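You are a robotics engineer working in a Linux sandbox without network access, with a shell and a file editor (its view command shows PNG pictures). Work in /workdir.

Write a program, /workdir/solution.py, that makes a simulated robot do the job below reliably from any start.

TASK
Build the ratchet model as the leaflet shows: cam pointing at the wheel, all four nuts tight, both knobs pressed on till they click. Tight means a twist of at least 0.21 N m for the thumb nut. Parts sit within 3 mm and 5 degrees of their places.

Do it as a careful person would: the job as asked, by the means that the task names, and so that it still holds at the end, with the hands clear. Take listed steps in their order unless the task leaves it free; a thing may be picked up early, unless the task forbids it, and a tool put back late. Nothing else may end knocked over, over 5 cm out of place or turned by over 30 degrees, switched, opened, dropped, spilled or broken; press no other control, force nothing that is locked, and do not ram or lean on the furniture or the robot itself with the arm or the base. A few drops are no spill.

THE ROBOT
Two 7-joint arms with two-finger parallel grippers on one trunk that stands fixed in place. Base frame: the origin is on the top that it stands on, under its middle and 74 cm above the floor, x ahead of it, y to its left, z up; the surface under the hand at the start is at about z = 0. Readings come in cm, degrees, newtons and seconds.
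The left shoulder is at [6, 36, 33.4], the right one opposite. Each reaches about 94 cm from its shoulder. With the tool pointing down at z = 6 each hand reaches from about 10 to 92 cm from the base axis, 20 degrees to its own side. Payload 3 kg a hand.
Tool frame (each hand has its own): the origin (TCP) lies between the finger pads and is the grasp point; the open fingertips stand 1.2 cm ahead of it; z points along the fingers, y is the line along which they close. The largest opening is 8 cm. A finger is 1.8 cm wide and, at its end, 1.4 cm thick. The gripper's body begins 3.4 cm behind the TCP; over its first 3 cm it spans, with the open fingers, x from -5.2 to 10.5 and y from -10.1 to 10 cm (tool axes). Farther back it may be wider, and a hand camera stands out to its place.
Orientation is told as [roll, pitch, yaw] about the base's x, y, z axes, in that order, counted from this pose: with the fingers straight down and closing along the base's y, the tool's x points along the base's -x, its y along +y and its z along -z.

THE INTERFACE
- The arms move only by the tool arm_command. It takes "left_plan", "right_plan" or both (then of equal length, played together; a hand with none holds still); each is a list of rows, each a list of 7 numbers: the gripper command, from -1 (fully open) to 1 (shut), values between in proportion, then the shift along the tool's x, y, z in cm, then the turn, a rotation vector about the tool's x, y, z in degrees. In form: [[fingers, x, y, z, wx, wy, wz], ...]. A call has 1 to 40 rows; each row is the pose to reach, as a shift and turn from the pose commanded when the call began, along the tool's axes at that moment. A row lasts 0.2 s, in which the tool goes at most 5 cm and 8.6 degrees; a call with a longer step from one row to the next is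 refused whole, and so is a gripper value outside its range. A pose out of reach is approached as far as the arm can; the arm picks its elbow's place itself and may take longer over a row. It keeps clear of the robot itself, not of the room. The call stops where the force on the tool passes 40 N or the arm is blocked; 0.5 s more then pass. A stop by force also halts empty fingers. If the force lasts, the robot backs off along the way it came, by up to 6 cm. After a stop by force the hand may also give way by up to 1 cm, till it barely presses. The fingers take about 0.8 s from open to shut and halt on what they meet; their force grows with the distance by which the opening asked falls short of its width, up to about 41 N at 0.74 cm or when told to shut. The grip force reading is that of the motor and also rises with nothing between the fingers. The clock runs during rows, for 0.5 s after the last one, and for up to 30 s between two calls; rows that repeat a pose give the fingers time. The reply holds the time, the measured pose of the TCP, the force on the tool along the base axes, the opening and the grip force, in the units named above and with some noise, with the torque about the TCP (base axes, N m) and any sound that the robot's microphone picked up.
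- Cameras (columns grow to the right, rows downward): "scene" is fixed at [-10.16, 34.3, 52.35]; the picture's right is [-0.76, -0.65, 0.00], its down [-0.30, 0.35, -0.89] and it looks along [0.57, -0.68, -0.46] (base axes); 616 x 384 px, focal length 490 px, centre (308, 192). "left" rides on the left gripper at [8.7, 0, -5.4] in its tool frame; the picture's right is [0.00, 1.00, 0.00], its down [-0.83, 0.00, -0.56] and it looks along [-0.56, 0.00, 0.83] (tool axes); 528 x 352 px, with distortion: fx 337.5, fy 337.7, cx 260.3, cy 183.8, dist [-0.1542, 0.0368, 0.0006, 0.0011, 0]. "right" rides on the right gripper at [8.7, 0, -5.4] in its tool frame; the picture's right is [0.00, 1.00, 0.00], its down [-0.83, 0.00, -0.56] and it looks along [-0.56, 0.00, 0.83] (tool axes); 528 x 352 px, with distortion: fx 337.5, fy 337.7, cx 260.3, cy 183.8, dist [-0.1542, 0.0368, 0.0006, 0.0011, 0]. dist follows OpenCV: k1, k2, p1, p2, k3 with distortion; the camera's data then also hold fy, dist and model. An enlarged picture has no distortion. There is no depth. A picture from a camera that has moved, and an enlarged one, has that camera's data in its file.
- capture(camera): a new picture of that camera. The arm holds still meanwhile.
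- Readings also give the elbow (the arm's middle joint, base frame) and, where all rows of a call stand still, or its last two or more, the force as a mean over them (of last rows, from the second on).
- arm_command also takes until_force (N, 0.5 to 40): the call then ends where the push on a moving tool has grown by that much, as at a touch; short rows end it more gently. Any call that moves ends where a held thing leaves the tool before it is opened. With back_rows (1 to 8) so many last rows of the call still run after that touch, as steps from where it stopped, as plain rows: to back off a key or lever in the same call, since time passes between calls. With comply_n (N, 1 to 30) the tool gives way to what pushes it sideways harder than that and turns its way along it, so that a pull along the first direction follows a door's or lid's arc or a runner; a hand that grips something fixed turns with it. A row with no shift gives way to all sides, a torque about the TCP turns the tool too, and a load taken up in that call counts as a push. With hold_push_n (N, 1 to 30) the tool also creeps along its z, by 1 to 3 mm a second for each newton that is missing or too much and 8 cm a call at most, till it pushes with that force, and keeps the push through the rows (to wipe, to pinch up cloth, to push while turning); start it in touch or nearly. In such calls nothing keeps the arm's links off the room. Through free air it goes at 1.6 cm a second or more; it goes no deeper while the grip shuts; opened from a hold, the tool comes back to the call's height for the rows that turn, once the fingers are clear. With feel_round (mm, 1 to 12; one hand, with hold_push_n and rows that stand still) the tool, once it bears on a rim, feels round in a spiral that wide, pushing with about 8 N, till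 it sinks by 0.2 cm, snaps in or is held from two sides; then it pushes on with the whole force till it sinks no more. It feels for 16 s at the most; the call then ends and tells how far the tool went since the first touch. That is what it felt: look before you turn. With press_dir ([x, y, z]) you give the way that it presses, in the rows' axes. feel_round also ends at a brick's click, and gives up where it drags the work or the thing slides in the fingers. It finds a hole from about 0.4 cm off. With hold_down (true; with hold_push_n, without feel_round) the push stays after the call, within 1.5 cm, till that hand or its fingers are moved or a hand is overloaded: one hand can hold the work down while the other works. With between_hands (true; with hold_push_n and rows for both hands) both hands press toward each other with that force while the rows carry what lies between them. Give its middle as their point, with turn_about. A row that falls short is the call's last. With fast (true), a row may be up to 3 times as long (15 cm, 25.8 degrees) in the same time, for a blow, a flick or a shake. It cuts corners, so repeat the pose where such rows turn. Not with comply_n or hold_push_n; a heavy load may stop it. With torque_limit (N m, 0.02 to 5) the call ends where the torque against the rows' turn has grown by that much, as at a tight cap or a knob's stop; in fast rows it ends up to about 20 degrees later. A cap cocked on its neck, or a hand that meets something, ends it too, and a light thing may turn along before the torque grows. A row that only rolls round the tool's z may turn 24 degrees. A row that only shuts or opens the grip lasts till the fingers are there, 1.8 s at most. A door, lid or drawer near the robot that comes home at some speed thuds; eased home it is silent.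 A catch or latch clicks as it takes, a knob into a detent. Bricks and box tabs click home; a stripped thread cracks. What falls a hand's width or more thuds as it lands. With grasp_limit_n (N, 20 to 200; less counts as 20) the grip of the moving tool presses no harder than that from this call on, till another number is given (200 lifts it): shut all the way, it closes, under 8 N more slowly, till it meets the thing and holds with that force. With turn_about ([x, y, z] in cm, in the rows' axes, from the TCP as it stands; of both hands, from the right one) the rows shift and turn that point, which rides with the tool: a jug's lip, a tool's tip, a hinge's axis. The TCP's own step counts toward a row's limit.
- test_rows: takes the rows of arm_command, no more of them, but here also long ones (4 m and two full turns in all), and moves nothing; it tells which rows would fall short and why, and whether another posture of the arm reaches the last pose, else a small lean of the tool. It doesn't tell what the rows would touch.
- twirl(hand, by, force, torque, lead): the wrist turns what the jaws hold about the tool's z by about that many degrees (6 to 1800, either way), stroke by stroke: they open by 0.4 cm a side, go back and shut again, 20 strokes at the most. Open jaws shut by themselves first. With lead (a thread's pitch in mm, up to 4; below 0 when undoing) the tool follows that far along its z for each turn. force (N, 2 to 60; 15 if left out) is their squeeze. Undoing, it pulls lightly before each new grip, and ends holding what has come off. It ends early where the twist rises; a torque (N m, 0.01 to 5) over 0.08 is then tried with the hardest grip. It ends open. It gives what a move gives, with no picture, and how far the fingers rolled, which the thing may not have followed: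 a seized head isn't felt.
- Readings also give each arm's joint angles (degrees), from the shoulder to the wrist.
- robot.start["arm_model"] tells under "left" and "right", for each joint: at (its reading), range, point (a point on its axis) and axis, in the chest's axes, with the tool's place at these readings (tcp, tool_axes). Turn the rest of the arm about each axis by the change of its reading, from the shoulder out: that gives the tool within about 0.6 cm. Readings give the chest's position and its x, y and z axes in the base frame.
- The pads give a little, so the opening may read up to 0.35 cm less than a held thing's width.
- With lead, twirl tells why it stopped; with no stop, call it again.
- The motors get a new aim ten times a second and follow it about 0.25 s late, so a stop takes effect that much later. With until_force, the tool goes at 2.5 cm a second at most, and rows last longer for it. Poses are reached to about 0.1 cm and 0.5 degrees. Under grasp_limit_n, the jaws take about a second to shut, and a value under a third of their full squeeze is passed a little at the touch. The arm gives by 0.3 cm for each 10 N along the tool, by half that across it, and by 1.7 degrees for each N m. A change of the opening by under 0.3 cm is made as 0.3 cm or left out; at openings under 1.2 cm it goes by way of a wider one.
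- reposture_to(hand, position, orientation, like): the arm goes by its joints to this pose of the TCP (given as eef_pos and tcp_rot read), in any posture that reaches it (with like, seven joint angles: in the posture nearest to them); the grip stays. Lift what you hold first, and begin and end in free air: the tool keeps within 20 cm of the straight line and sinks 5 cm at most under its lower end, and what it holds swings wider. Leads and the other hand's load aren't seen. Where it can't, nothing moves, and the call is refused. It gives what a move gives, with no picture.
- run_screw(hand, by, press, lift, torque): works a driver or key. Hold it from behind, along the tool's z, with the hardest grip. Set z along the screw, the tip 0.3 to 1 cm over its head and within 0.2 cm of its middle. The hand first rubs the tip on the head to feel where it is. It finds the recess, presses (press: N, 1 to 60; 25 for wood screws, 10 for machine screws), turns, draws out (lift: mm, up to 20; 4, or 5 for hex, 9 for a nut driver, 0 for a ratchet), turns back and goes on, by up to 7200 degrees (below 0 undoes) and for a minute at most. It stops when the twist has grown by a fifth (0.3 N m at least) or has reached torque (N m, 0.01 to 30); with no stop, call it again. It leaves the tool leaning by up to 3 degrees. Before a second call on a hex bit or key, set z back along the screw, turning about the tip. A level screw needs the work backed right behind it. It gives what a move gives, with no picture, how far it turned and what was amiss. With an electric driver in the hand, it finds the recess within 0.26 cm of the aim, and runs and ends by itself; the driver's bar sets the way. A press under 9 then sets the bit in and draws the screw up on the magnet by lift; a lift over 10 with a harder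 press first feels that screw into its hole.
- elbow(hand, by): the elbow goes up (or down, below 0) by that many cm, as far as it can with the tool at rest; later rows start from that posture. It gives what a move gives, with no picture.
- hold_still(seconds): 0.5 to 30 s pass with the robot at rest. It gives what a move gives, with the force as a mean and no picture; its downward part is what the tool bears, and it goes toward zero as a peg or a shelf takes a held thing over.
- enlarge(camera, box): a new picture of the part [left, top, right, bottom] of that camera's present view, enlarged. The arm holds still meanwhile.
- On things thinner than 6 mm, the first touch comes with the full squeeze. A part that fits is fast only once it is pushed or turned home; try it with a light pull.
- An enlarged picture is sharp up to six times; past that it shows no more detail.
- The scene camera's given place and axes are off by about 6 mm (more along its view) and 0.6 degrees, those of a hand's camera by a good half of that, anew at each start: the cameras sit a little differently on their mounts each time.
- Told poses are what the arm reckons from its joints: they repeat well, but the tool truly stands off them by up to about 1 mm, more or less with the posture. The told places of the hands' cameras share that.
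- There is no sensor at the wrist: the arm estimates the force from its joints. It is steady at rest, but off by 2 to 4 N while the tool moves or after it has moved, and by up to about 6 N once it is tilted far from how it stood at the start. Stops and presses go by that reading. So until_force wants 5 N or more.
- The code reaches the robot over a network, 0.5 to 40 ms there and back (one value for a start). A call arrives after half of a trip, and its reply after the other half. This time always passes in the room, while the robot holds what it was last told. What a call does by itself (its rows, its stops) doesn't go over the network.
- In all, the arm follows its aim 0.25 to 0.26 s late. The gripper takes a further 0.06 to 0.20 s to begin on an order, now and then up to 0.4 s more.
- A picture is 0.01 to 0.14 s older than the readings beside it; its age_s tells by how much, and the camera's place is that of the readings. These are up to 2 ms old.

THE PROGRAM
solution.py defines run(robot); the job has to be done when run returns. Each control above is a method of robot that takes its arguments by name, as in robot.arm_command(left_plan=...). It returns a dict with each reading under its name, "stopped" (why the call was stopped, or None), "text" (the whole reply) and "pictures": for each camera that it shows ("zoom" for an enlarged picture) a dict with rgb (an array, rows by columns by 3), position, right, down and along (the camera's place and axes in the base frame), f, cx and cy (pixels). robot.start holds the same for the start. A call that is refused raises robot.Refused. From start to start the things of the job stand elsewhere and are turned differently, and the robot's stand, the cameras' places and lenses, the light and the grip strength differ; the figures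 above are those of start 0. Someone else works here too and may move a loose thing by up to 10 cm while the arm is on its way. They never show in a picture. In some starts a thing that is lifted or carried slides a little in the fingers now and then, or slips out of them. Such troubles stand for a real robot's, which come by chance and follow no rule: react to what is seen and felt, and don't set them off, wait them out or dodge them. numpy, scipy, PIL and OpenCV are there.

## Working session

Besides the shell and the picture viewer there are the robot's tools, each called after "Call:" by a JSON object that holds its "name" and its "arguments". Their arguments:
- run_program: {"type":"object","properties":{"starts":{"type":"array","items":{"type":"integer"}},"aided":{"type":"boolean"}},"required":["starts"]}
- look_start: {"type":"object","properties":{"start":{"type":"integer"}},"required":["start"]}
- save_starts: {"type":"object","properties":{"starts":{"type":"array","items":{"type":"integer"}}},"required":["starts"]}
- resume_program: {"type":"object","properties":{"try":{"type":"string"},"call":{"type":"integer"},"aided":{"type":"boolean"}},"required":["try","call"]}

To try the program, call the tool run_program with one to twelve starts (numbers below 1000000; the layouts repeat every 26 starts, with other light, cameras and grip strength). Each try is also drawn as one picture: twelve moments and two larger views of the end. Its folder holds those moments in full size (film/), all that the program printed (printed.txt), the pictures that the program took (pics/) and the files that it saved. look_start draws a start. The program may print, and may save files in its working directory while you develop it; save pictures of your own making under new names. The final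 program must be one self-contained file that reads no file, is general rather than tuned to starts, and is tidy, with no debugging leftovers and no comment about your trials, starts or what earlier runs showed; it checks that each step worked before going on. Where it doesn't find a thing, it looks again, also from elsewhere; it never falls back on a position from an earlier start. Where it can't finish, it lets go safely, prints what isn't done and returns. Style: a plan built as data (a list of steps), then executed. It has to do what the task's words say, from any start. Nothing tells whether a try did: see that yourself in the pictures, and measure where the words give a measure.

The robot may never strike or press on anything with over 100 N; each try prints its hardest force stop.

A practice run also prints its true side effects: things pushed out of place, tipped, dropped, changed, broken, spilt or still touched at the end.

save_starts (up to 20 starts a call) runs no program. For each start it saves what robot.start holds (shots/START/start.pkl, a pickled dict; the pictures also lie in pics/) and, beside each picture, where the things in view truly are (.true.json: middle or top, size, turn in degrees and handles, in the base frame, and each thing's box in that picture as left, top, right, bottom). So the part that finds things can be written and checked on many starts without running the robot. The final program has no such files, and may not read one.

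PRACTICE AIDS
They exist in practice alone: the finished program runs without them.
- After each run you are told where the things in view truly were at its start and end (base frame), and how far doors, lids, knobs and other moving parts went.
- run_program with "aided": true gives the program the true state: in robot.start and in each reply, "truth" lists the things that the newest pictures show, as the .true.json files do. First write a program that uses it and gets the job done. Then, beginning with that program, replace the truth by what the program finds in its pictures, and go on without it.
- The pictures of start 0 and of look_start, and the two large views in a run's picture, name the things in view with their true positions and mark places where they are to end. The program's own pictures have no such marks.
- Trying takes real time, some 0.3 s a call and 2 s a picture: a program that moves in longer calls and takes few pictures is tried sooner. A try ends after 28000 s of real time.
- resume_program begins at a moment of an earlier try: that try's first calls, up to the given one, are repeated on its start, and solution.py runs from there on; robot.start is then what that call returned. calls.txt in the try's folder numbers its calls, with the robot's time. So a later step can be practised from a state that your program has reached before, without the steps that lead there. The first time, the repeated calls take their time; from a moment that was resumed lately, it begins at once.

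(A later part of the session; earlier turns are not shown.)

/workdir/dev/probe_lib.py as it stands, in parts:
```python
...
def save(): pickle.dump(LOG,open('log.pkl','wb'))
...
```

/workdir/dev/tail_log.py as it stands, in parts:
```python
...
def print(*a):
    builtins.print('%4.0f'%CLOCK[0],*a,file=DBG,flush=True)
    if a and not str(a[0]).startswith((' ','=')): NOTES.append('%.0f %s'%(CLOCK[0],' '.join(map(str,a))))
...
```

Call:
{"name": "run_program", "arguments": {"starts": [86,87,88,89,90,91,93,94,95,96,97,98]}}

```text
start 86: the program ran to its end; ended at 1510 s after 1155 calls; force stops 7, the hardest at 40 N; side effects: none; picture: runs/075_start86/film.png
truly, at the start (base frame, cm): ratchet model base middle [32.9, -9.8, 3.7], turned -86.0 degrees; wide bronze bush middle [15.8, 21.4, 0.5], turned 2.0 degrees; toothed ratchet wheel middle [26.4, 10.9, 2.5], turned 77.0 degrees; green model pawl middle [19.6, -1.1, 1.1], turned -166.0 degrees; red model pawl middle [29.0, -36.9, 1.1], turned 89.0 degrees; yellow selector cam middle [21.2, 21.2, 2.9], turned 48.0 degrees; black spring block middle [19.0, -23.0, 1.1], turned -9.0 degrees; black spring block middle [21.6, -37.4, 1.1], turned -100.0 degrees; cover spacer middle [58.9, -42.5, 1.9], turned 153.0 degrees; cover spacer middle [48.0, -43.5, 1.9], turned -60.0 degrees; cover spacer middle [56.8, -48.5, 1.9], turned 101.0 degrees; cover spacer middle [36.9, -26.0, 1.9], turned -52.0 degrees; clear model cover middle [41.2, 14.5, 1.2], turned -94.0 degrees; thumb nut middle [46.6, -17.4, 0.8], turned -130.0 degrees; thumb nut middle [30.4, -26.5, 0.8], turned 165.0 degrees; thumb nut middle [34.6, -35.9, 0.8], turned -41.0 degrees
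truly, at the end (base frame, cm): ratchet model base middle [32.7, -9.9, 3.7], turned -87.0 degrees; toothed ratchet wheel middle [32.6, -6.1, 5.1], turned 29.0 degrees; green model pawl middle [35.9, -12.3, 2.7], turned -86.0 degrees; red model pawl middle [29.9, -12.7, 2.7], turned -87.0 degrees; yellow selector cam middle [32.9, -12.3, 4.5], turned -86.0 degrees; black spring block middle [37.7, -11.5, 2.7], turned -86.0 degrees; black spring block middle [28.1, -12.0, 2.7], turned 93.0 degrees; cover spacer middle [38.3, -0.6, 3.5], turned 59.0 degrees; cover spacer middle [39.3, -18.6, 3.5], turned -3.0 degrees; clear model cover middle [32.7, -9.8, 6.5], turned -87.0 degrees; thumb nut middle [39.2, -18.5, 6.6], turned -24.0 degrees; thumb nut middle [27.2, -19.2, 6.6], turned 124.0 degrees; thumb nut middle [26.2, -1.2, 6.6], turned -115.0 degrees; thumb nut middle [38.2, -0.6, 6.6], turned 40.0 degrees; big purple knob middle [32.6, -6.1, 7.7], turned 71.0 degrees; small yellow knob middle [32.9, -12.9, 7.2], turned -130.0 degrees
put the wheel on the bush: the wheel is not between the fingers
The ratchet model is built.

start 87: the program ran to its end; ended at 1594 s after 1204 calls; force stops 3, the hardest at 40 N; side effects: none; picture: runs/075_start87/film.png
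truly, at the start (base frame, cm): ratchet model base middle [27.1, -20.8, 3.7], turned 173.0 degrees; wide bronze bush middle [13.6, 5.0, 0.5], turned -83.0 degrees; toothed ratchet wheel middle [6.9, -10.5, 2.5], turned 9.0 degrees; green model pawl middle [26.0, -35.0, 1.1], turned 83.0 degrees; red model pawl middle [28.0, -47.9, 1.1], turned -117.0 degrees; yellow selector cam middle [22.6, 5.2, 2.9], turned 34.0 degrees; black spring block middle [17.4, -43.2, 1.1], turned -93.0 degrees; black spring block middle [43.3, -47.7, 1.1], turned 134.0 degrees; cover spacer middle [41.1, -55.2, 1.9], turned 2.0 degrees; cover spacer middle [52.6, -60.1, 1.9], turned 110.0 degrees; cover spacer middle [42.1, -40.3, 1.9], turned 157.0 degrees; clear model cover middle [39.5, 4.9, 1.2], turned -100.0 degrees; thumb nut middle [31.1, -35.0, 0.8], turned -24.0 degrees; thumb nut middle [40.7, -35.3, 0.8], turned 171.0 degrees; thumb nut middle [37.3, -41.8, 0.8], turned 113.0 degrees; thumb nut middle [37.6, -49.2, 0.8], turned 31.0 degrees
truly, at the end (base frame, cm): ratchet model base middle [27.5, -15.0, 3.7], turned 144.0 degrees; toothed ratchet wheel middle [30.6, -17.3, 5.1], turned 49.0 degrees; green model pawl middle [23.7, -15.9, 2.7], turned 144.0 degrees; red model pawl middle [27.2, -11.1, 2.7], turned 145.0 degrees; yellow selector cam middle [25.5, -13.6, 4.5], turned 144.0 degrees; black spring block middle [28.9, -10.1, 2.7], turned -36.0 degrees; black spring block middle [23.2, -17.8, 2.7], turned 144.0 degrees; cover spacer middle [23.8, -4.9, 3.5], turned -112.0 degrees; cover spacer middle [38.3, -15.5, 3.5], turned -113.0 degrees; cover spacer middle [31.2, -25.1, 3.5], turned -6.0 degrees; cover spacer middle [16.7, -14.5, 3.5], turned 140.0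 degrees; clear model cover middle [27.6, -15.0, 6.5], turned 144.0 degrees; thumb nut middle [16.7, -14.5, 6.6], turned 69.0 degrees; thumb nut middle [23.8, -4.9, 6.6], turned -111.0 degrees; thumb nut middle [38.3, -15.5, 6.6], turned 143.0 degrees; thumb nut middle [31.2, -25.2, 6.6], turned 9.0 degrees
put the wheel on the bush: the wheel is not between the fingers
The ratchet model is built.

start 88: the program ran to its end; ended at 1784 s after 1307 calls; force stops 2, the hardest at 40 N; side effects: none; picture: runs/075_start88/film.png
truly, at the start (base frame, cm): ratchet model base middle [22.4, -16.1, 3.7], turned 77.0 degrees; wide bronze bush middle [24.4, 0.3, 0.5], turned 171.0 degrees; toothed ratchet wheel middle [20.5, 8.9, 2.5], turned 114.0 degrees; green model pawl middle [27.4, -42.8, 1.1], turned 7.0 degrees; red model pawl middle [22.9, -37.1, 1.1], turned -164.0 degrees; yellow selector cam middle [13.8, 18.7, 2.9], turned -94.0 degrees; black spring block middle [15.3, -44.3, 1.1], turned -3.0 degrees; black spring block middle [49.7, -40.6, 1.1], turned -147.0 degrees; cover spacer middle [47.5, -4.8, 1.9], turned 37.0 degrees; cover spacer middle [31.6, 2.0, 1.9], turned -172.0 degrees; cover spacer middle [39.4, -15.7, 1.9], turned -42.0 degrees; cover spacer middle [41.4, -39.2, 1.9], turned -135.0 degrees; clear model cover middle [42.5, 13.0, 1.2], turned -90.0 degrees; thumb nut middle [32.5, -31.6, 0.8], turned -81.0 degrees; thumb nut middle [45.8, -31.2, 0.8], turned -87.0 degrees; thumb nut middle [35.9, -40.9, 0.8], turned -83.0 degrees
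truly, at the end (base frame, cm): ratchet model base middle [18.8, -6.1, 3.7], turned 73.0 degrees; toothed ratchet wheel middle [17.7, -9.7, 5.1], turned 156.0 degrees; green model pawl middle [16.7, -2.7, 2.7], turned 74.0 degrees; red model pawl middle [22.5, -4.5, 2.7], turned 73.0 degrees; yellow selector cam middle [19.6, -3.7, 4.5], turned 74.0 degrees; black spring block middle [14.8, -3.0, 2.7], turned 73.0 degrees; black spring block middle [23.9, -5.8, 2.7], turned -107.0 degrees; cover spacer middle [27.2, 0.7, 3.5], turned -126.0 degrees; clear model cover middle [18.8, -6.0, 6.5], turned 73.0 degrees; thumb nut middle [15.8, 4.3, 6.6], turned 32.0 degrees; thumb nut middle [27.2, 0.7, 6.6], turned 59.0 degrees; thumb nut middle [21.9, -16.5, 6.6], turned -111.0 degrees; thumb nut middle [10.5, -12.9, 6.6], turned -52.0 degrees; big purple knob middle [17.7, -9.7, 7.7], turned -98.0 degrees; small yellow knob middle [19.7, -3.2, 7.2], turned -1.0 degrees
put the green pawl on its pin: the green pawl is not between the fingers
put the cam between the pawls, pointing at the wheel: the cam stands otherwise than was thought
The ratchet model is built.

start 89: the program ran to its end; ended at 2177 s after 1576 calls; force stops 4, the hardest at 40 N; side effects: none; picture: runs/075_start89/film.png
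truly, at the start (base frame, cm): ratchet model base middle [32.5, -17.0, 3.7], turned -90.0 degrees; wide bronze bush middle [18.1, -31.5, 0.5], turned -69.0 degrees; toothed ratchet wheel middle [16.4, -8.5, 2.5], turned -53.0 degrees; green model pawl middle [18.9, -48.9, 1.1], turned 111.0 degrees; red model pawl middle [35.7, -45.9, 1.1], turned 12.0 degrees; yellow selector cam middle [14.5, 15.2, 2.9], turned -45.0 degrees; black spring block middle [34.3, -53.0, 1.1], turned -86.0 degrees; black spring block middle [18.5, -26.1, 1.1], turned -112.0 degrees; cover spacer middle [14.2, -19.8, 1.9], turned 128.0 degrees; cover spacer middle [23.3, -37.4, 1.9], turned 91.0 degrees; cover spacer middle [43.6, -21.6, 1.9], turned -67.0 degrees; cover spacer middle [25.9, -44.4, 1.9], turned -167.0 degrees; clear model cover middle [36.4, 8.8, 1.2], turned -92.0 degrees; thumb nut middle [30.0, -34.7, 0.8], turned -118.0 degrees; thumb nut middle [47.4, -40.4, 0.8], turned -60.0 degrees; thumb nut middle [37.4, -37.0, 0.8], turned -110.0 degrees
truly, at the end (base frame, cm): ratchet model base middle [32.4, -16.9, 3.7], turned -92.0 degrees; toothed ratchet wheel middle [32.5, -13.2, 5.1], turned -172.0 degrees; green model pawl middle [35.3, -19.6, 2.7], turned -91.0 degrees; red model pawl middle [29.3, -19.5, 2.7], turned -92.0 degrees; yellow selector cam middle [32.3, -19.4, 4.5], turned -91.0 degrees; black spring block middle [27.5, -18.7, 2.7], turned 89.0 degrees; black spring block middle [37.1, -18.9, 2.7], turned -91.0 degrees; cover spacer middle [26.2, -25.8, 3.5], turned -70.0 degrees; cover spacer middle [38.6, -8.1, 3.5], turned -29.0 degrees; cover spacer middle [38.1, -26.1, 3.5], turned -97.0 degrees; cover spacer middle [26.6, -7.8, 3.5],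 turned -12.0 degrees; clear model cover middle [32.2, -17.0, 6.5], turned -92.0 degrees; thumb nut middle [26.6, -7.8, 6.6], turned -73.0 degrees; thumb nut middle [26.1, -25.8, 6.6], turned 168.0 degrees; thumb nut middle [38.1, -26.1, 6.6], turned -160.0 degrees; thumb nut middle [38.6, -8.1, 6.6], turned 51.0 degrees
put the bush on the main post: the spring block is not where it was
put the bush on the main post: reposture_to was refused: it found no way there; nothing moved
put the bush on the main post: the right arm was stopped on its way
put the bush on the main post: reposture_to was refused: it found no way there; nothing moved
put the thumb nut on stud 1: the thumb nut slipped out of the fingers
The ratchet model is built.

start 90: the program ran to its end; ended at 1779 s after 1371 calls; force stops 14, the hardest at 40 N; side effects: none; picture: runs/075_start90/film.png
truly, at the start (base frame, cm): ratchet model base middle [29.7, -31.0, 3.7], turned -98.0 degrees; wide bronze bush middle [8.0, -16.8, 0.5], turned -163.0 degrees; toothed ratchet wheel middle [26.2, -3.1, 2.5], turned 8.0 degrees; green model pawl middle [47.7, -54.5, 1.1], turned -1.0 degrees; red model pawl middle [25.7, -63.6, 1.1], turned -94.0 degrees; yellow selector cam middle [28.5, 5.6, 2.9], turned -55.0 degrees; black spring block middle [22.0, -54.1, 1.1], turned -157.0 degrees; black spring block middle [41.1, -56.7, 1.1], turned -80.0 degrees; cover spacer middle [36.7, -48.1, 1.9], turned 165.0 degrees; cover spacer middle [33.3, -64.3, 1.9], turned 163.0 degrees; cover spacer middle [27.5, -49.2, 1.9], turned 4.0 degrees; cover spacer middle [52.8, -62.2, 1.9], turned -163.0 degrees; clear model cover middle [42.8, -4.6, 1.2], turned -89.0 degrees; thumb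 nut middle [42.5, -47.7, 0.8], turned -98.0 degrees; thumb nut middle [36.2, -54.4, 0.8], turned 152.0 degrees; thumb nut middle [27.3, -53.8, 0.8], turned -113.0 degrees
truly, at the end (base frame, cm): ratchet model base middle [33.4, -30.2, 3.7], turned -83.0 degrees; toothed ratchet wheel middle [32.9, -26.4, 5.1], turned -106.0 degrees; green model pawl middle [36.7, -32.4, 2.7], turned -84.0 degrees; red model pawl middle [30.8, -33.1, 2.7], turned -83.0 degrees; yellow selector cam middle [33.7, -32.6, 4.5], turned -82.0 degrees; black spring block middle [28.9, -32.5, 2.7], turned 97.0 degrees; black spring block middle [38.4, -31.4, 2.7], turned -82.0 degrees; cover spacer middle [40.4, -38.4, 3.5], turned -22.0 degrees; cover spacer middle [26.3, -22.0, 3.5], turned 60.0 degrees; cover spacer middle [28.5, -39.9, 3.5], turned -70.0 degrees; cover spacer middle [38.2, -20.6, 3.5], turned 131.0 degrees; clear model cover middle [33.4, -30.2, 6.5], turned -83.0 degrees; thumb nut middle [40.4, -38.4, 6.6], turned 16.0 degrees; thumb nut middle [26.3, -22.0, 6.6], turned -168.0 degrees; thumb nut middle [28.5, -39.9, 6.6], turned -117.0 degrees; thumb nut middle [38.3, -20.5, 6.6], turned -66.0 degrees
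put the cam between the pawls, pointing at the wheel: the cam stands otherwise than was thought
put the spacer on stud 4: the spacer slipped out of the fingers
put the thumb nut on stud 3: the thumb nut slipped out of the fingers
The ratchet model is built.

start 91: the program ran to its end; ended at 1742 s after 1351 calls; force stops 2, the hardest at 40 N; side effects: none; picture: runs/075_start91/film.png
truly, at the start (base frame, cm): ratchet model base middle [30.9, -40.0, 3.7], turned 22.0 degrees; wide bronze bush middle [28.3, -4.7, 0.5], turned 44.0 degrees; toothed ratchet wheel middle [27.3, -17.7, 2.5], turned -106.0 degrees; yellow selector cam middle [14.4, -16.3, 2.9], turned -24.0 degrees; black spring block middle [53.0, -72.8, 1.1], turned 136.0 degrees; cover spacer middle [49.7, -29.4, 1.9], turned -15.0 degrees; cover spacer middle [39.2, -61.5, 1.9], turned -103.0 degrees; cover spacer middle [26.5, -59.1, 1.9], turned 79.0 degrees; cover spacer middle [41.5, -57.6, 1.9], turned -109.0 degrees; clear model cover middle [42.1, -13.0, 1.2], turned -86.0 degrees; thumb nut middle [31.6, -55.8, 0.8], turned 96.0 degrees; thumb nut middle [44.9, -61.9, 0.8], turned -173.0 degrees; thumb nut middle [31.3, -63.6, 0.8], turned -70.0 degrees; thumb nut middle [45.7, -74.9, 0.8], turned -41.0 degrees; big purple knob middle [48.5, -36.7, 1.6], turned 69.0 degrees; small yellow knob middle [46.8, -49.6, 1.1], turned -160.0 degrees
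truly, at the end (base frame, cm): ratchet model base middle [38.1, -35.8, 3.7], turned 6.0 degrees; toothed ratchet wheel middle [34.3, -36.2, 5.1], turned -159.0 degrees; green model pawl middle [40.3, -32.5, 2.7], turned 5.0 degrees; red model pawl middle [41.0, -38.5, 2.7], turned 5.0 degrees; yellow selector cam middle [40.5, -35.6, 4.5], turned 6.0 degrees; black spring block middle [40.3, -40.4, 2.7], turned -174.0 degrees; black spring block middle [39.3, -30.9, 2.7], turned 7.0 degrees; cover spacer middle [46.4, -28.9, 3.5], turned 154.0 degrees; cover spacer middle [28.6, -30.8, 3.5], turned -147.0 degrees; cover spacer middle [29.8, -42.7, 3.5], turned -158.0 degrees; cover spacer middle [47.7, -40.9, 3.5], turned 171.0 degrees; clear model cover middle [38.1, -36.0, 6.5], turned 6.0 degrees; thumb nut middle [46.4, -29.0, 6.6], turned 179.0 degrees; thumb nut middle [47.7, -40.9, 6.6], turned 149.0 degrees; thumb nut middle [29.7, -42.7, 6.6], turned -3.0 degrees; thumb nut middle [28.5, -30.8, 6.6], turned -19.0 degrees
put the cam between the pawls, pointing at the wheel: the cam stands otherwise than was thought
make room for the spacers: the spacer is not where it was
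The ratchet model is built.

start 93: the program ran to its end; ended at 1660 s after 1212 calls; force stops 11, the hardest at 40 N; side effects: none; picture: runs/075_start93/film.png
truly, at the start (base frame, cm): ratchet model base middle [24.9, -9.9, 3.7], turned 5.0 degrees; wide bronze bush middle [39.2, -0.2, 0.5], turned 16.0 degrees; toothed ratchet wheel middle [12.5, 9.7, 2.5], turned 4.0 degrees; green model pawl middle [21.1, -38.9, 1.1], turned 108.0 degrees; red model pawl middle [17.5, -26.9, 1.1], turned 132.0 degrees; yellow selector cam middle [25.1, 5.9, 2.9], turned -66.0 degrees; black spring block middle [46.1, -16.9, 1.1], turned 89.0 degrees; black spring block middle [46.5, -48.7, 1.1], turned -73.0 degrees; cover spacer middle [25.3, -28.5, 1.9], turned -144.0 degrees; cover spacer middle [48.8, -36.4, 1.9], turned -67.0 degrees; cover spacer middle [22.4, -47.7, 1.9], turned -175.0 degrees; cover spacer middle [32.4, -22.8, 1.9], turned -37.0 degrees; clear model cover middle [39.3, 16.7, 1.2], turned -95.0 degrees; thumb nut middle [37.7, -27.6, 0.8], turned -139.0 degrees; thumb nut middle [46.7, -31.6, 0.8], turned 122.0 degrees; thumb nut middle [39.8, -39.2, 0.8], turned 42.0 degrees
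truly, at the end (base frame, cm): ratchet model base middle [25.4, -8.7, 3.7], turned -4.0 degrees; toothed ratchet wheel middle [21.6, -8.4, 5.1], turned 165.0 degrees; green model pawl middle [28.2, -5.9, 2.7], turned -4.0 degrees; red model pawl middle [27.8, -11.9, 2.7], turned -4.0 degrees; yellow selector cam middle [27.9, -8.9, 4.5], turned -5.0 degrees; black spring block middle [27.5, -4.1, 2.7], turned -4.0 degrees; black spring block middle [26.8, -13.6, 2.7], turned 176.0 degrees; cover spacer middle [33.9, -15.4, 3.5], turned 124.0 degrees; cover spacer middle [16.9, -2.1, 3.5], turned -55.0 degrees; cover spacer middle [16.0, -14.0, 3.5], turned 100.0 degrees; cover spacer middle [34.8, -3.4, 3.5], turned 153.0 degrees; clear model cover middle [25.5, -8.8, 6.5], turned -4.0 degrees; thumb nut middle [34.8, -3.4, 6.6], turned -6.0 degrees; thumb nut middle [33.9, -15.3, 6.6], turned -147.0 degrees; thumb nut middle [16.9, -2.1, 6.6], turned -137.0 degrees; thumb nut middle [16.0, -14.0, 6.6], turned -49.0 degrees
put the thumb nut on stud 3: the thumb nut caught on something
The ratchet model is built.

start 94: the program ran to its end; ended at 1456 s after 1111 calls; force stops 6, the hardest at 40 N; side effects: none; picture: runs/075_start94/film.png
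truly, at the start (base frame, cm): ratchet model base middle [32.7, -6.3, 3.7], turned -91.0 degrees; wide bronze bush middle [11.3, -10.9, 0.5], turned -131.0 degrees; toothed ratchet wheel middle [14.0, 10.9, 2.5], turned -30.0 degrees; green model pawl middle [28.2, -25.4, 1.1], turned 68.0 degrees; red model pawl middle [42.6, -24.3, 1.1], turned -114.0 degrees; black spring block middle [50.7, -43.4, 1.1], turned 8.0 degrees; black spring block middle [15.4, -26.9, 1.1], turned -112.0 degrees; cover spacer middle [22.3, -20.6, 1.9], turned 63.0 degrees; cover spacer middle [42.9, -48.6, 1.9], turned -63.0 degrees; cover spacer middle [59.2, -44.1, 1.9], turned -133.0 degrees; cover spacer middle [47.1, -35.3, 1.9], turned 18.0 degrees; clear model cover middle [45.8, 20.9, 1.2], turned 2.0 degrees; thumb nut middle [35.5, -23.8, 0.8], turned 33.0 degrees; thumb nut middle [36.1, -30.9, 0.8], turned 125.0 degrees; thumb nut middle [38.3, -36.9, 0.8], turned -73.0 degrees; thumb nut middle [26.3, -41.6, 0.8], turned 37.0 degrees
truly, at the end (base frame, cm): ratchet model base middle [32.7, -6.3, 3.7], turned -93.0 degrees; toothed ratchet wheel middle [32.9, -2.5, 5.1], turned -102.0 degrees; green model pawl middle [35.6, -9.1, 2.7], turned -93.0 degrees; red model pawl middle [29.5, -8.8, 2.7], turned -92.0 degrees; yellow selector cam middle [32.6, -8.8, 4.5], turned -92.0 degrees; black spring block middle [37.4, -8.3, 2.7], turned -93.0 degrees; black spring block middle [27.8, -7.9, 2.7], turned 87.0 degrees; cover spacer middle [38.2, -15.6, 3.5], turned -16.0 degrees; cover spacer middle [27.1, 2.9, 3.5], turned -55.0 degrees; cover spacer middle [39.1, 2.3, 3.5], turned 160.0 degrees; cover spacer middle [26.2, -15.0, 3.5], turned 15.0 degrees; clear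 model cover middle [32.6, -6.3, 6.5], turned -93.0 degrees; thumb nut middle [38.2, -15.6, 6.6], turned 26.0 degrees; thumb nut middle [26.2, -15.0, 6.6], turned -138.0 degrees; thumb nut middle [27.1, 3.0, 6.6], turned 98.0 degrees; thumb nut middle [39.1, 2.3, 6.6], turned -163.0 degrees
The ratchet model is built.

start 95: the program ran to its end; ended at 1880 s after 1423 calls; force stops 4, the hardest at 40 N; side effects: none; picture: runs/075_start95/film.png
truly, at the start (base frame, cm): ratchet model base middle [32.5, -42.0, 3.7], turned -90.0 degrees; wide bronze bush middle [24.0, -28.0, 0.5], turned -7.0 degrees; toothed ratchet wheel middle [21.8, -19.0, 2.5], turned 119.0 degrees; green model pawl middle [36.3, -78.7, 1.1], turned 7.0 degrees; red model pawl middle [15.1, -65.9, 1.1], turned -5.0 degrees; yellow selector cam middle [20.1, -4.8, 2.9], turned -83.0 degrees; black spring block middle [10.9, -55.2, 1.1], turned 106.0 degrees; black spring block middle [46.9, -52.9, 1.1], turned 4.0 degrees; cover spacer middle [27.8, -56.6, 1.9], turned -82.0 degrees; cover spacer middle [61.3, -70.5, 1.9], turned -132.0 degrees; cover spacer middle [20.4, -61.0, 1.9], turned 130.0 degrees; cover spacer middle [38.4, -57.4, 1.9], turned 103.0 degrees; clear model cover middle [42.7, -17.4, 1.2], turned -98.0 degrees; thumb nut middle [44.2, -57.5, 0.8], turned -174.0 degrees; thumb nut middle [29.9, -63.6, 0.8], turned -50.0 degrees; thumb nut middle [36.7, -72.5, 0.8], turned 81.0 degrees
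truly, at the end (base frame, cm): ratchet model base middle [33.8, -41.5, 3.7], turned -99.0 degrees; toothed ratchet wheel middle [34.4, -37.7, 5.1], turned 27.0 degrees; green model pawl middle [36.4, -44.5, 2.7], turned -98.0 degrees; red model pawl middle [30.5, -43.6, 2.7], turned -98.0 degrees; yellow selector cam middle [33.5, -43.9, 4.5], turned -99.0 degrees; black spring block middle [38.3, -43.9, 2.7], turned -98.0 degrees; black spring block middle [28.9, -42.5, 2.7], turned 81.0 degrees; cover spacer middle [41.1, -33.5, 3.5], turned -22.0 degrees; cover spacer middle [38.4, -51.2, 3.5], turned -17.0 degrees; clear model cover middle [33.9, -41.4, 6.5], turned -99.0 degrees; thumb nut middle [38.4, -51.2, 6.6], turned -75.0 degrees; thumb nut middle [41.1, -33.4, 6.6], turned -46.0 degrees; big purple knob middle [34.4, -37.7, 7.7], turned 63.0 degrees; small yellow knob middle [33.4, -44.4, 7.2], turned 69.0 degrees
put the wheel on the bush: the wheel is not where it was
put the spacer on stud 3: the spacer slipped out of the fingers
The ratchet model is built.

start 96: the program ran to its end; ended at 2211 s after 1647 calls; force stops 2, the hardest at 40 N; side effects: none; picture: runs/075_start96/film.png
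truly, at the start (base frame, cm): ratchet model base middle [30.0, -36.8, 3.7], turned -93.0 degrees; wide bronze bush middle [14.5, -44.4, 0.5], turned 23.0 degrees; toothed ratchet wheel middle [7.9, -11.6, 2.5], turned -177.0 degrees; green model pawl middle [47.6, -66.6, 1.1], turned -148.0 degrees; red model pawl middle [16.7, -61.7, 1.1], turned 126.0 degrees; yellow selector cam middle [18.8, -10.3, 2.9], turned 123.0 degrees; black spring block middle [16.6, -26.6, 1.1], turned 122.0 degrees; black spring block middle [15.4, -71.1, 1.1], turned 11.0 degrees; cover spacer middle [26.8, -68.7, 1.9], turned 34.0 degrees; cover spacer middle [36.9, -61.3, 1.9], turned 91.0 degrees; cover spacer middle [22.3, -54.5, 1.9], turned 112.0 degrees; cover spacer middle [42.9, -60.5, 1.9], turned -152.0 degrees; clear model cover middle [34.1, -6.6, 1.2], turned -98.0 degrees; thumb nut middle [38.0, -54.5, 0.8], turned -42.0 degrees; thumb nut middle [31.3, -57.0, 0.8], turned 49.0 degrees; thumb nut middle [35.9, -71.4, 0.8], turned -77.0 degrees
truly, at the end (base frame, cm): ratchet model base middle [35.9, -37.8, 3.7], turned -104.0 degrees; toothed ratchet wheel middle [36.9, -34.1, 5.1], turned -143.0 degrees; green model pawl middle [38.2, -41.0, 2.7], turned -103.0 degrees; red model pawl middle [32.4, -39.6, 2.7], turned -103.0 degrees; yellow selector cam middle [35.4, -40.2, 4.5], turned -103.0 degrees; black spring block middle [30.9, -38.4, 2.7], turned 76.0 degrees; black spring block middle [40.2, -40.7, 2.7], turned -103.0 degrees; cover spacer middle [43.9, -30.5, 3.5], turned 100.0 degrees; cover spacer middle [39.6, -48.0, 3.5], turned -131.0 degrees; clear model cover middle [35.9, -37.7, 6.5], turned -104.0 degrees; thumb nut middle [39.6, -48.0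, 6.6], turned -24.0 degrees; thumb nut middle [43.9, -30.5, 6.6], turned -62.0 degrees; thumb nut middle [32.2, -27.6, 6.6], turned -56.0 degrees; big purple knob middle [36.9, -34.1, 7.7], turned -13.0 degrees; small yellow knob middle [35.2, -40.8, 7.2], turned 172.0 degrees
put the bush on the main post: the bush slipped out of the fingers
put the green pawl on its pin: the green pawl slipped out of the fingers
put the thumb nut on stud 2: the thumb nut is not where it was
put the thumb nut on stud 3: the thumb nut slipped out of the fingers
The ratchet model is built.

start 97: the program ran to its end; ended at 2078 s after 1493 calls; force stops 3, the hardest at 40 N; side effects: none; picture: runs/075_start97/film.png
truly, at the start (base frame, cm): ratchet model base middle [19.1, -3.6, 3.7], turned -177.0 degrees; wide bronze bush middle [25.7, 12.4, 0.5], turned -133.0 degrees; toothed ratchet wheel middle [16.0, 13.6, 2.5], turned 115.0 degrees; green model pawl middle [21.0, -18.9, 1.1], turned 82.0 degrees; red model pawl middle [30.4, -44.5, 1.1], turned 3.0 degrees; yellow selector cam middle [26.4, 21.3, 2.9], turned -108.0 degrees; black spring block middle [41.8, -27.0, 1.1], turned -90.0 degrees; black spring block middle [47.1, -36.8, 1.1], turned -161.0 degrees; cover spacer middle [43.6, -12.3, 1.9], turned 91.0 degrees; cover spacer middle [60.3, -40.1, 1.9], turned -75.0 degrees; cover spacer middle [10.2, -18.7, 1.9], turned 74.0 degrees; cover spacer middle [31.8, -17.7, 1.9], turned -160.0 degrees; clear model cover middle [43.4, 13.6, 1.2], turned -87.0 degrees; thumb nut middle [26.8, -29.4, 0.8], turned -100.0 degrees; thumb nut middle [36.4, -31.2, 0.8], turned -86.0 degrees; thumb nut middle [36.8, -42.6, 0.8], turned 96.0 degrees
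truly, at the end (base frame, cm): ratchet model base middle [23.7, -9.0, 3.7], turned 165.0 degrees; toothed ratchet wheel middle [27.4, -10.0, 5.1], turned 68.0 degrees; green model pawl middle [20.4, -11.1, 2.7], turned 166.0 degrees; red model pawl middle [22.0, -5.4, 2.7], turned 166.0 degrees; yellow selector cam middle [21.4, -8.3, 4.5], turned 166.0 degrees; black spring block middle [20.7, -13.1, 2.7], turned 165.0 degrees; black spring block middle [23.2, -3.9, 2.7], turned -16.0 degrees; cover spacer middle [34.0, -5.5, 3.5], turned 151.0 degrees; clear model cover middle [23.7, -9.0, 6.5], turned 164.0 degrees; thumb nut middle [13.5, -12.4, 6.6], turned -176.0 degrees; thumb nut middle [16.6, -0.8, 6.6], turned -147.0 degrees; thumb nut middle [34.0, -5.6, 6.6], turned 112.0 degrees; thumb nut middle [30.8, -17.1, 6.6], turned -55.0 degrees; big purple knob middle [27.4, -10.0, 7.7], turned 15.0 degrees; small yellow knob middle [20.8, -8.2, 7.2], turned -56.0 degrees
put the bush on the main post: the bush slipped out of the fingers
put the cam between the pawls, pointing at the wheel: the cam stands otherwise than was thought
put the spring block beside the green pawl: the spring block slipped out of the fingers
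put the spacer on stud 1: reposture_to was refused: it found no way there; nothing moved
put the thumb nut on stud 3: the thumb nut slipped out of the fingers
put the thumb nut on stud 4: the thumb nut slipped out of the fingers
The ratchet model is built.

start 98: the program ran to its end; ended at 1887 s after 1490 calls; force stops 3, the hardest at 40 N; side effects: none; picture: runs/075_start98/film.png
truly, at the start (base frame, cm): ratchet model base middle [25.4, -44.9, 3.7], turned 93.0 degrees; wide bronze bush middle [37.8, -34.0, 0.5], turned -38.0 degrees; toothed ratchet wheel middle [7.2, -21.3, 2.5], turned -145.0 degrees; green model pawl middle [30.1, -76.9, 1.1], turned 73.0 degrees; red model pawl middle [47.2, -73.8, 1.1], turned 51.0 degrees; yellow selector cam middle [21.8, -14.4, 2.9], turned 40.0 degrees; black spring block middle [24.7, -81.2, 1.1], turned -43.0 degrees; black spring block middle [38.2, -51.9, 1.1], turned -37.0 degrees; cover spacer middle [54.7, -73.4, 1.9], turned 34.0 degrees; cover spacer middle [20.1, -69.6, 1.9], turned -147.0 degrees; cover spacer middle [50.0, -64.7, 1.9], turned -16.0 degrees; cover spacer middle [48.4, -56.2, 1.9], turned -135.0 degrees; clear model cover middle [42.6, -14.9, 1.2], turned -89.0 degrees; thumb nut middle [38.4, -46.4, 0.8], turned -158.0 degrees; thumb nut middle [36.2, -61.6, 0.8], turned -80.0 degrees; thumb nut middle [26.4, -67.6, 0.8], turned -144.0 degrees
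truly, at the end (base frame, cm): ratchet model base middle [33.5, -40.8, 3.7], turned 76.0 degrees; toothed ratchet wheel middle [32.7, -44.5, 5.1], turned 170.0 degrees; green model pawl middle [31.3, -37.6, 2.7], turned 77.0 degrees; red model pawl middle [37.1, -39.0, 2.7], turned 76.0 degrees; yellow selector cam middle [34.2, -38.4, 4.5], turned 76.0 degrees; black spring block middle [38.6, -40.1, 2.7], turned -104.0 degrees; black spring block middle [29.3, -37.9, 2.7], turned 76.0 degrees; cover spacer middle [25.6, -48.0, 3.5], turned -134.0 degrees; cover spacer middle [37.2, -50.9, 3.5], turned -147.0 degrees; cover spacer middle [41.5, -33.5, 3.5], turned 148.0 degrees; cover spacer middle [29.9, -30.6, 3.5], turned 165.0 degrees; clear model cover middle [33.6, -40.9, 6.5], turned 76.0 degrees; thumb nut middle [41.5, -33.5, 6.6], turned -37.0 degrees; thumb nut middle [29.9, -30.6, 6.6], turned -123.0 degrees; thumb nut middle [37.2, -51.0, 6.6], turned -145.0 degrees; thumb nut middle [25.6, -48.1, 6.6], turned 159.0 degrees
put the spacer on stud 4: reposture_to was refused: it found no way there; nothing moved
The ratchet model is built.
```

```bash
cd /workdir; ls runs/075_start89 runs/075_start89/film; ls runs/075_start89/pics | tail -4; head -3 runs/075_start89/calls.txt | cut -c1-250; grep -n -i -E "blocked|reposture.*(stop|force)" runs/075_*/calls.txt | cut -c1-260 | head; python3 -c "
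from PIL import Image; print(Image.open('runs/075_start89/film.png').size)"
```

```text
runs/075_start89:
calls.txt
film
film.png
pics
printed.txt
solution.py

runs/075_start89/film:
00_0s.png
01_47s.png
02_111s.png
03_181s.png
04_312s.png
05_497s.png
06_760s.png
07_1002s.png
08_1233s.png
09_1448s.png
10_1780s.png
11_2177s.png
998_zoom.json
998_zoom.png
999_zoom.json
999_zoom.png
1 1.2 s arm_command
2 3.8 s reposture_to
3 6.3 s reposture_to
(1280, 1000)
```

View /workdir/runs/075_start89/film.png

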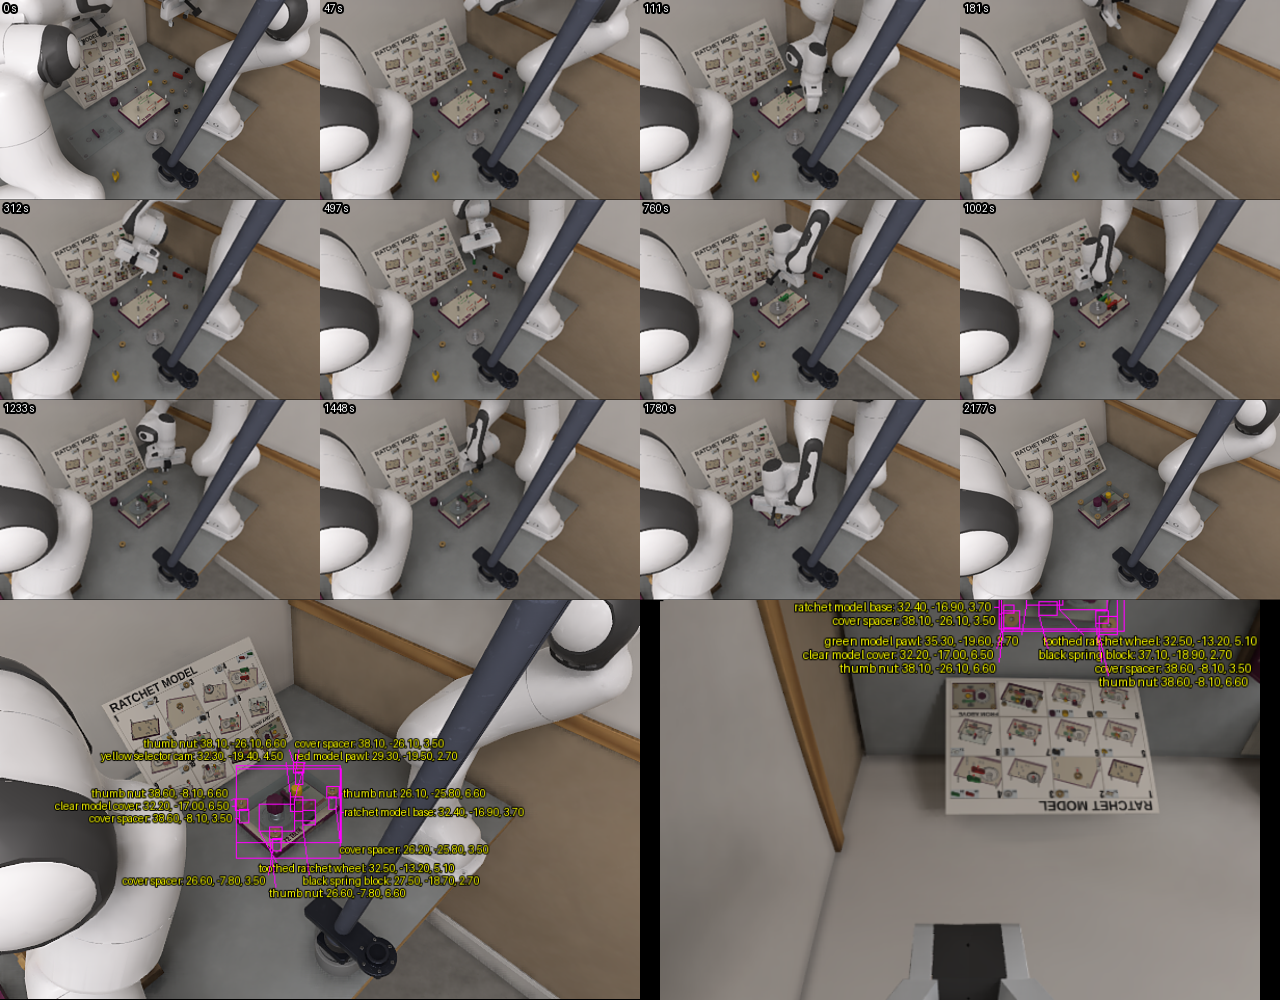

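```bash
cd /workdir; ls runs | tail -15; ls runs/075_start89; ls runs/075_start89/film; ls runs/075_start89/pics | tail -8; cmp solution.py dev/final_a.py && echo same
```

```text
074_start84
074_start85
074_start92
075_start86
075_start87
075_start88
075_start89
075_start90
075_start91
075_start93
075_start94
075_start95
075_start96
075_start97
075_start98
calls.txt
film
film.png
pics
printed.txt
solution.py
00_0s.png
01_47s.png
02_111s.png
03_181s.png
04_312s.png
05_497s.png
06_760s.png
07_1002s.png
08_1233s.png
09_1448s.png
10_1780s.png
11_2177s.png
986_zoom.json
986_zoom.png
989_zoom.json
989_zoom.png
998_zoom.json
998_zoom.png
999_zoom.json
999_zoom.png
same
```

```bash
cd /workdir; python3 - <<'E'
import glob,re,os
from PIL import Image, ImageDraw
S=[86,87,88,89,90,91,93,94,95,96,97,98]
ims=[]
for s in S:
    fs=glob.glob(f'runs/075_start{s}/pics/*.png')
    fs.sort(key=lambda f:int(os.path.basename(f).split('_')[0]))
    print(s,[os.path.basename(f) for f in fs[-3:]], Image.open(fs[-1]).size)
    im=Image.open(fs[-1]).convert('RGB').resize((480,320))
    ImageDraw.Draw(im).text((5,5),str(s),fill=(255,0,0))
    ims.append(im)
M=Image.new('RGB',(480*4,320*3))
for i,im in enumerate(ims): M.paste(im,(480*(i%4),320*(i//4)))
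M.save('dev/m075_last.png')
E
```

```text
86 ['1215_zoom.png', '1216_zoom.png', '1217_zoom.png'] (528, 354)
87 ['1266_zoom.png', '1267_zoom.png', '1268_zoom.png'] (528, 354)
88 ['1367_zoom.png', '1368_zoom.png', '1369_zoom.png'] (528, 354)
89 ['1637_zoom.png', '1638_zoom.png', '1639_zoom.png'] (528, 354)
90 ['1434_zoom.png', '1435_zoom.png', '1436_zoom.png'] (528, 354)
91 ['1415_zoom.png', '1416_zoom.png', '1417_zoom.png'] (528, 354)
93 ['1269_zoom.png', '1270_zoom.png', '1271_zoom.png'] (528, 354)
94 ['1172_zoom.png', '1173_zoom.png', '1174_zoom.png'] (528, 354)
95 ['1486_zoom.png', '1487_zoom.png', '1488_zoom.png'] (528, 354)
96 ['1712_zoom.png', '1713_zoom.png', '1714_zoom.png'] (528, 354)
97 ['1556_zoom.png', '1557_zoom.png', '1558_zoom.png'] (528, 354)
98 ['1555_zoom.png', '1556_zoom.png', '1557_zoom.png'] (528, 354)
```

View /workdir/dev/m075_last.png

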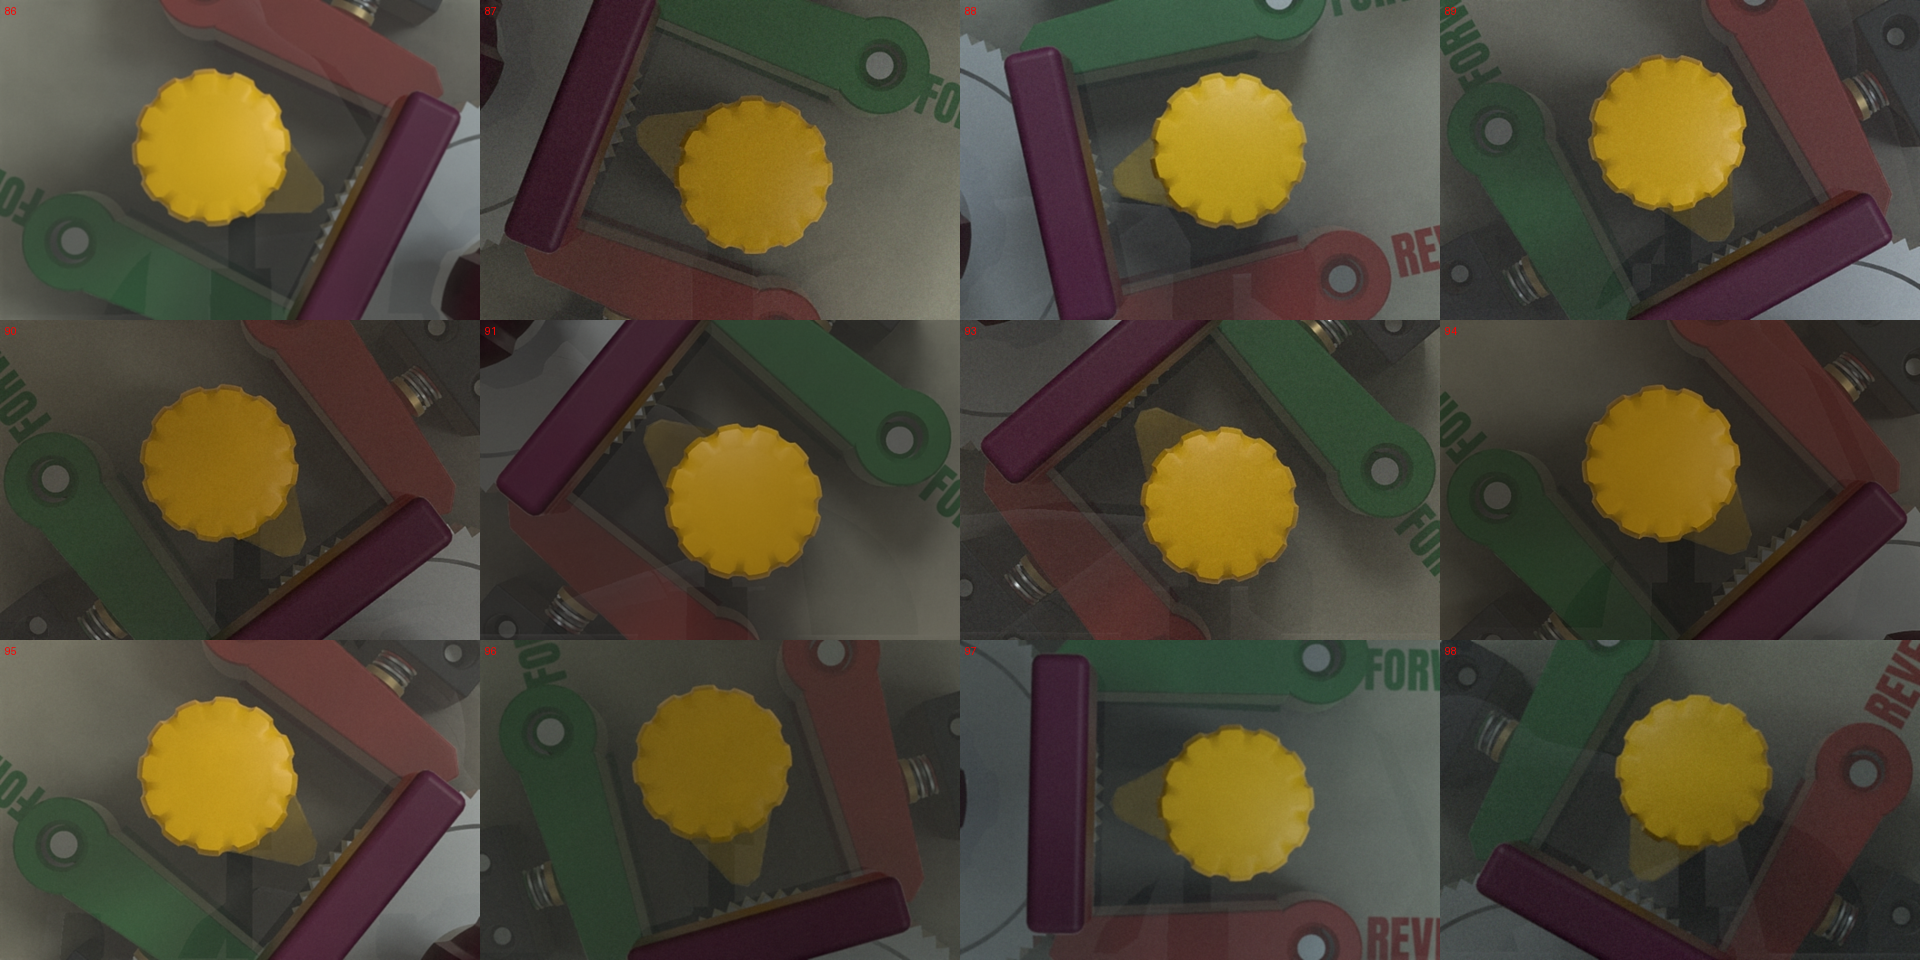

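```bash
cd /workdir; python3 - <<'E'
import glob,re,os
from PIL import Image, ImageDraw
S=[86,87,88,89,90,91,93,94,95,96,97,98]
for s in S[:1]:
    print(Image.open(f'runs/075_start{s}/film.png').size, Image.open(glob.glob(f'runs/075_start{s}/film/11_*')[0]).size)
E
for s in 86 87 88 89 90 91 93 94 95 96 97 98; do echo "== $s: $(wc -l < runs/075_start$s/printed.txt) lines; $(tail -1 runs/075_start$s/printed.txt)"; done; cat runs/075_start89/printed.txt; tail -5 runs/075_start89/calls.txt | cut -c1-200
```

```text
(1280, 1000) (640, 400)
== 86: 2 lines; The ratchet model is built.
== 87: 2 lines; The ratchet model is built.
== 88: 3 lines; The ratchet model is built.
== 89: 6 lines; The ratchet model is built.
== 90: 4 lines; The ratchet model is built.
== 91: 3 lines; The ratchet model is built.
== 93: 2 lines; The ratchet model is built.
== 94: 1 lines; The ratchet model is built.
== 95: 3 lines; The ratchet model is built.
== 96: 5 lines; The ratchet model is built.
== 97: 7 lines; The ratchet model is built.
== 98: 2 lines; The ratchet model is built.
put the bush on the main post: the spring block is not where it was
put the bush on the main post: reposture_to was refused: it found no way there; nothing moved
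put the bush on the main post: the right arm was stopped on its way
put the bush on the main post: reposture_to was refused: it found no way there; nothing moved
put the thumb nut on stud 1: the thumb nut slipped out of the fingers
The ratchet model is built.
1539 2173.8 s enlarge
1540 2173.9 s enlarge
1541 2174.0 s enlarge
1542 2175.9 s reposture_to
1543 2177.4 s reposture_to
```

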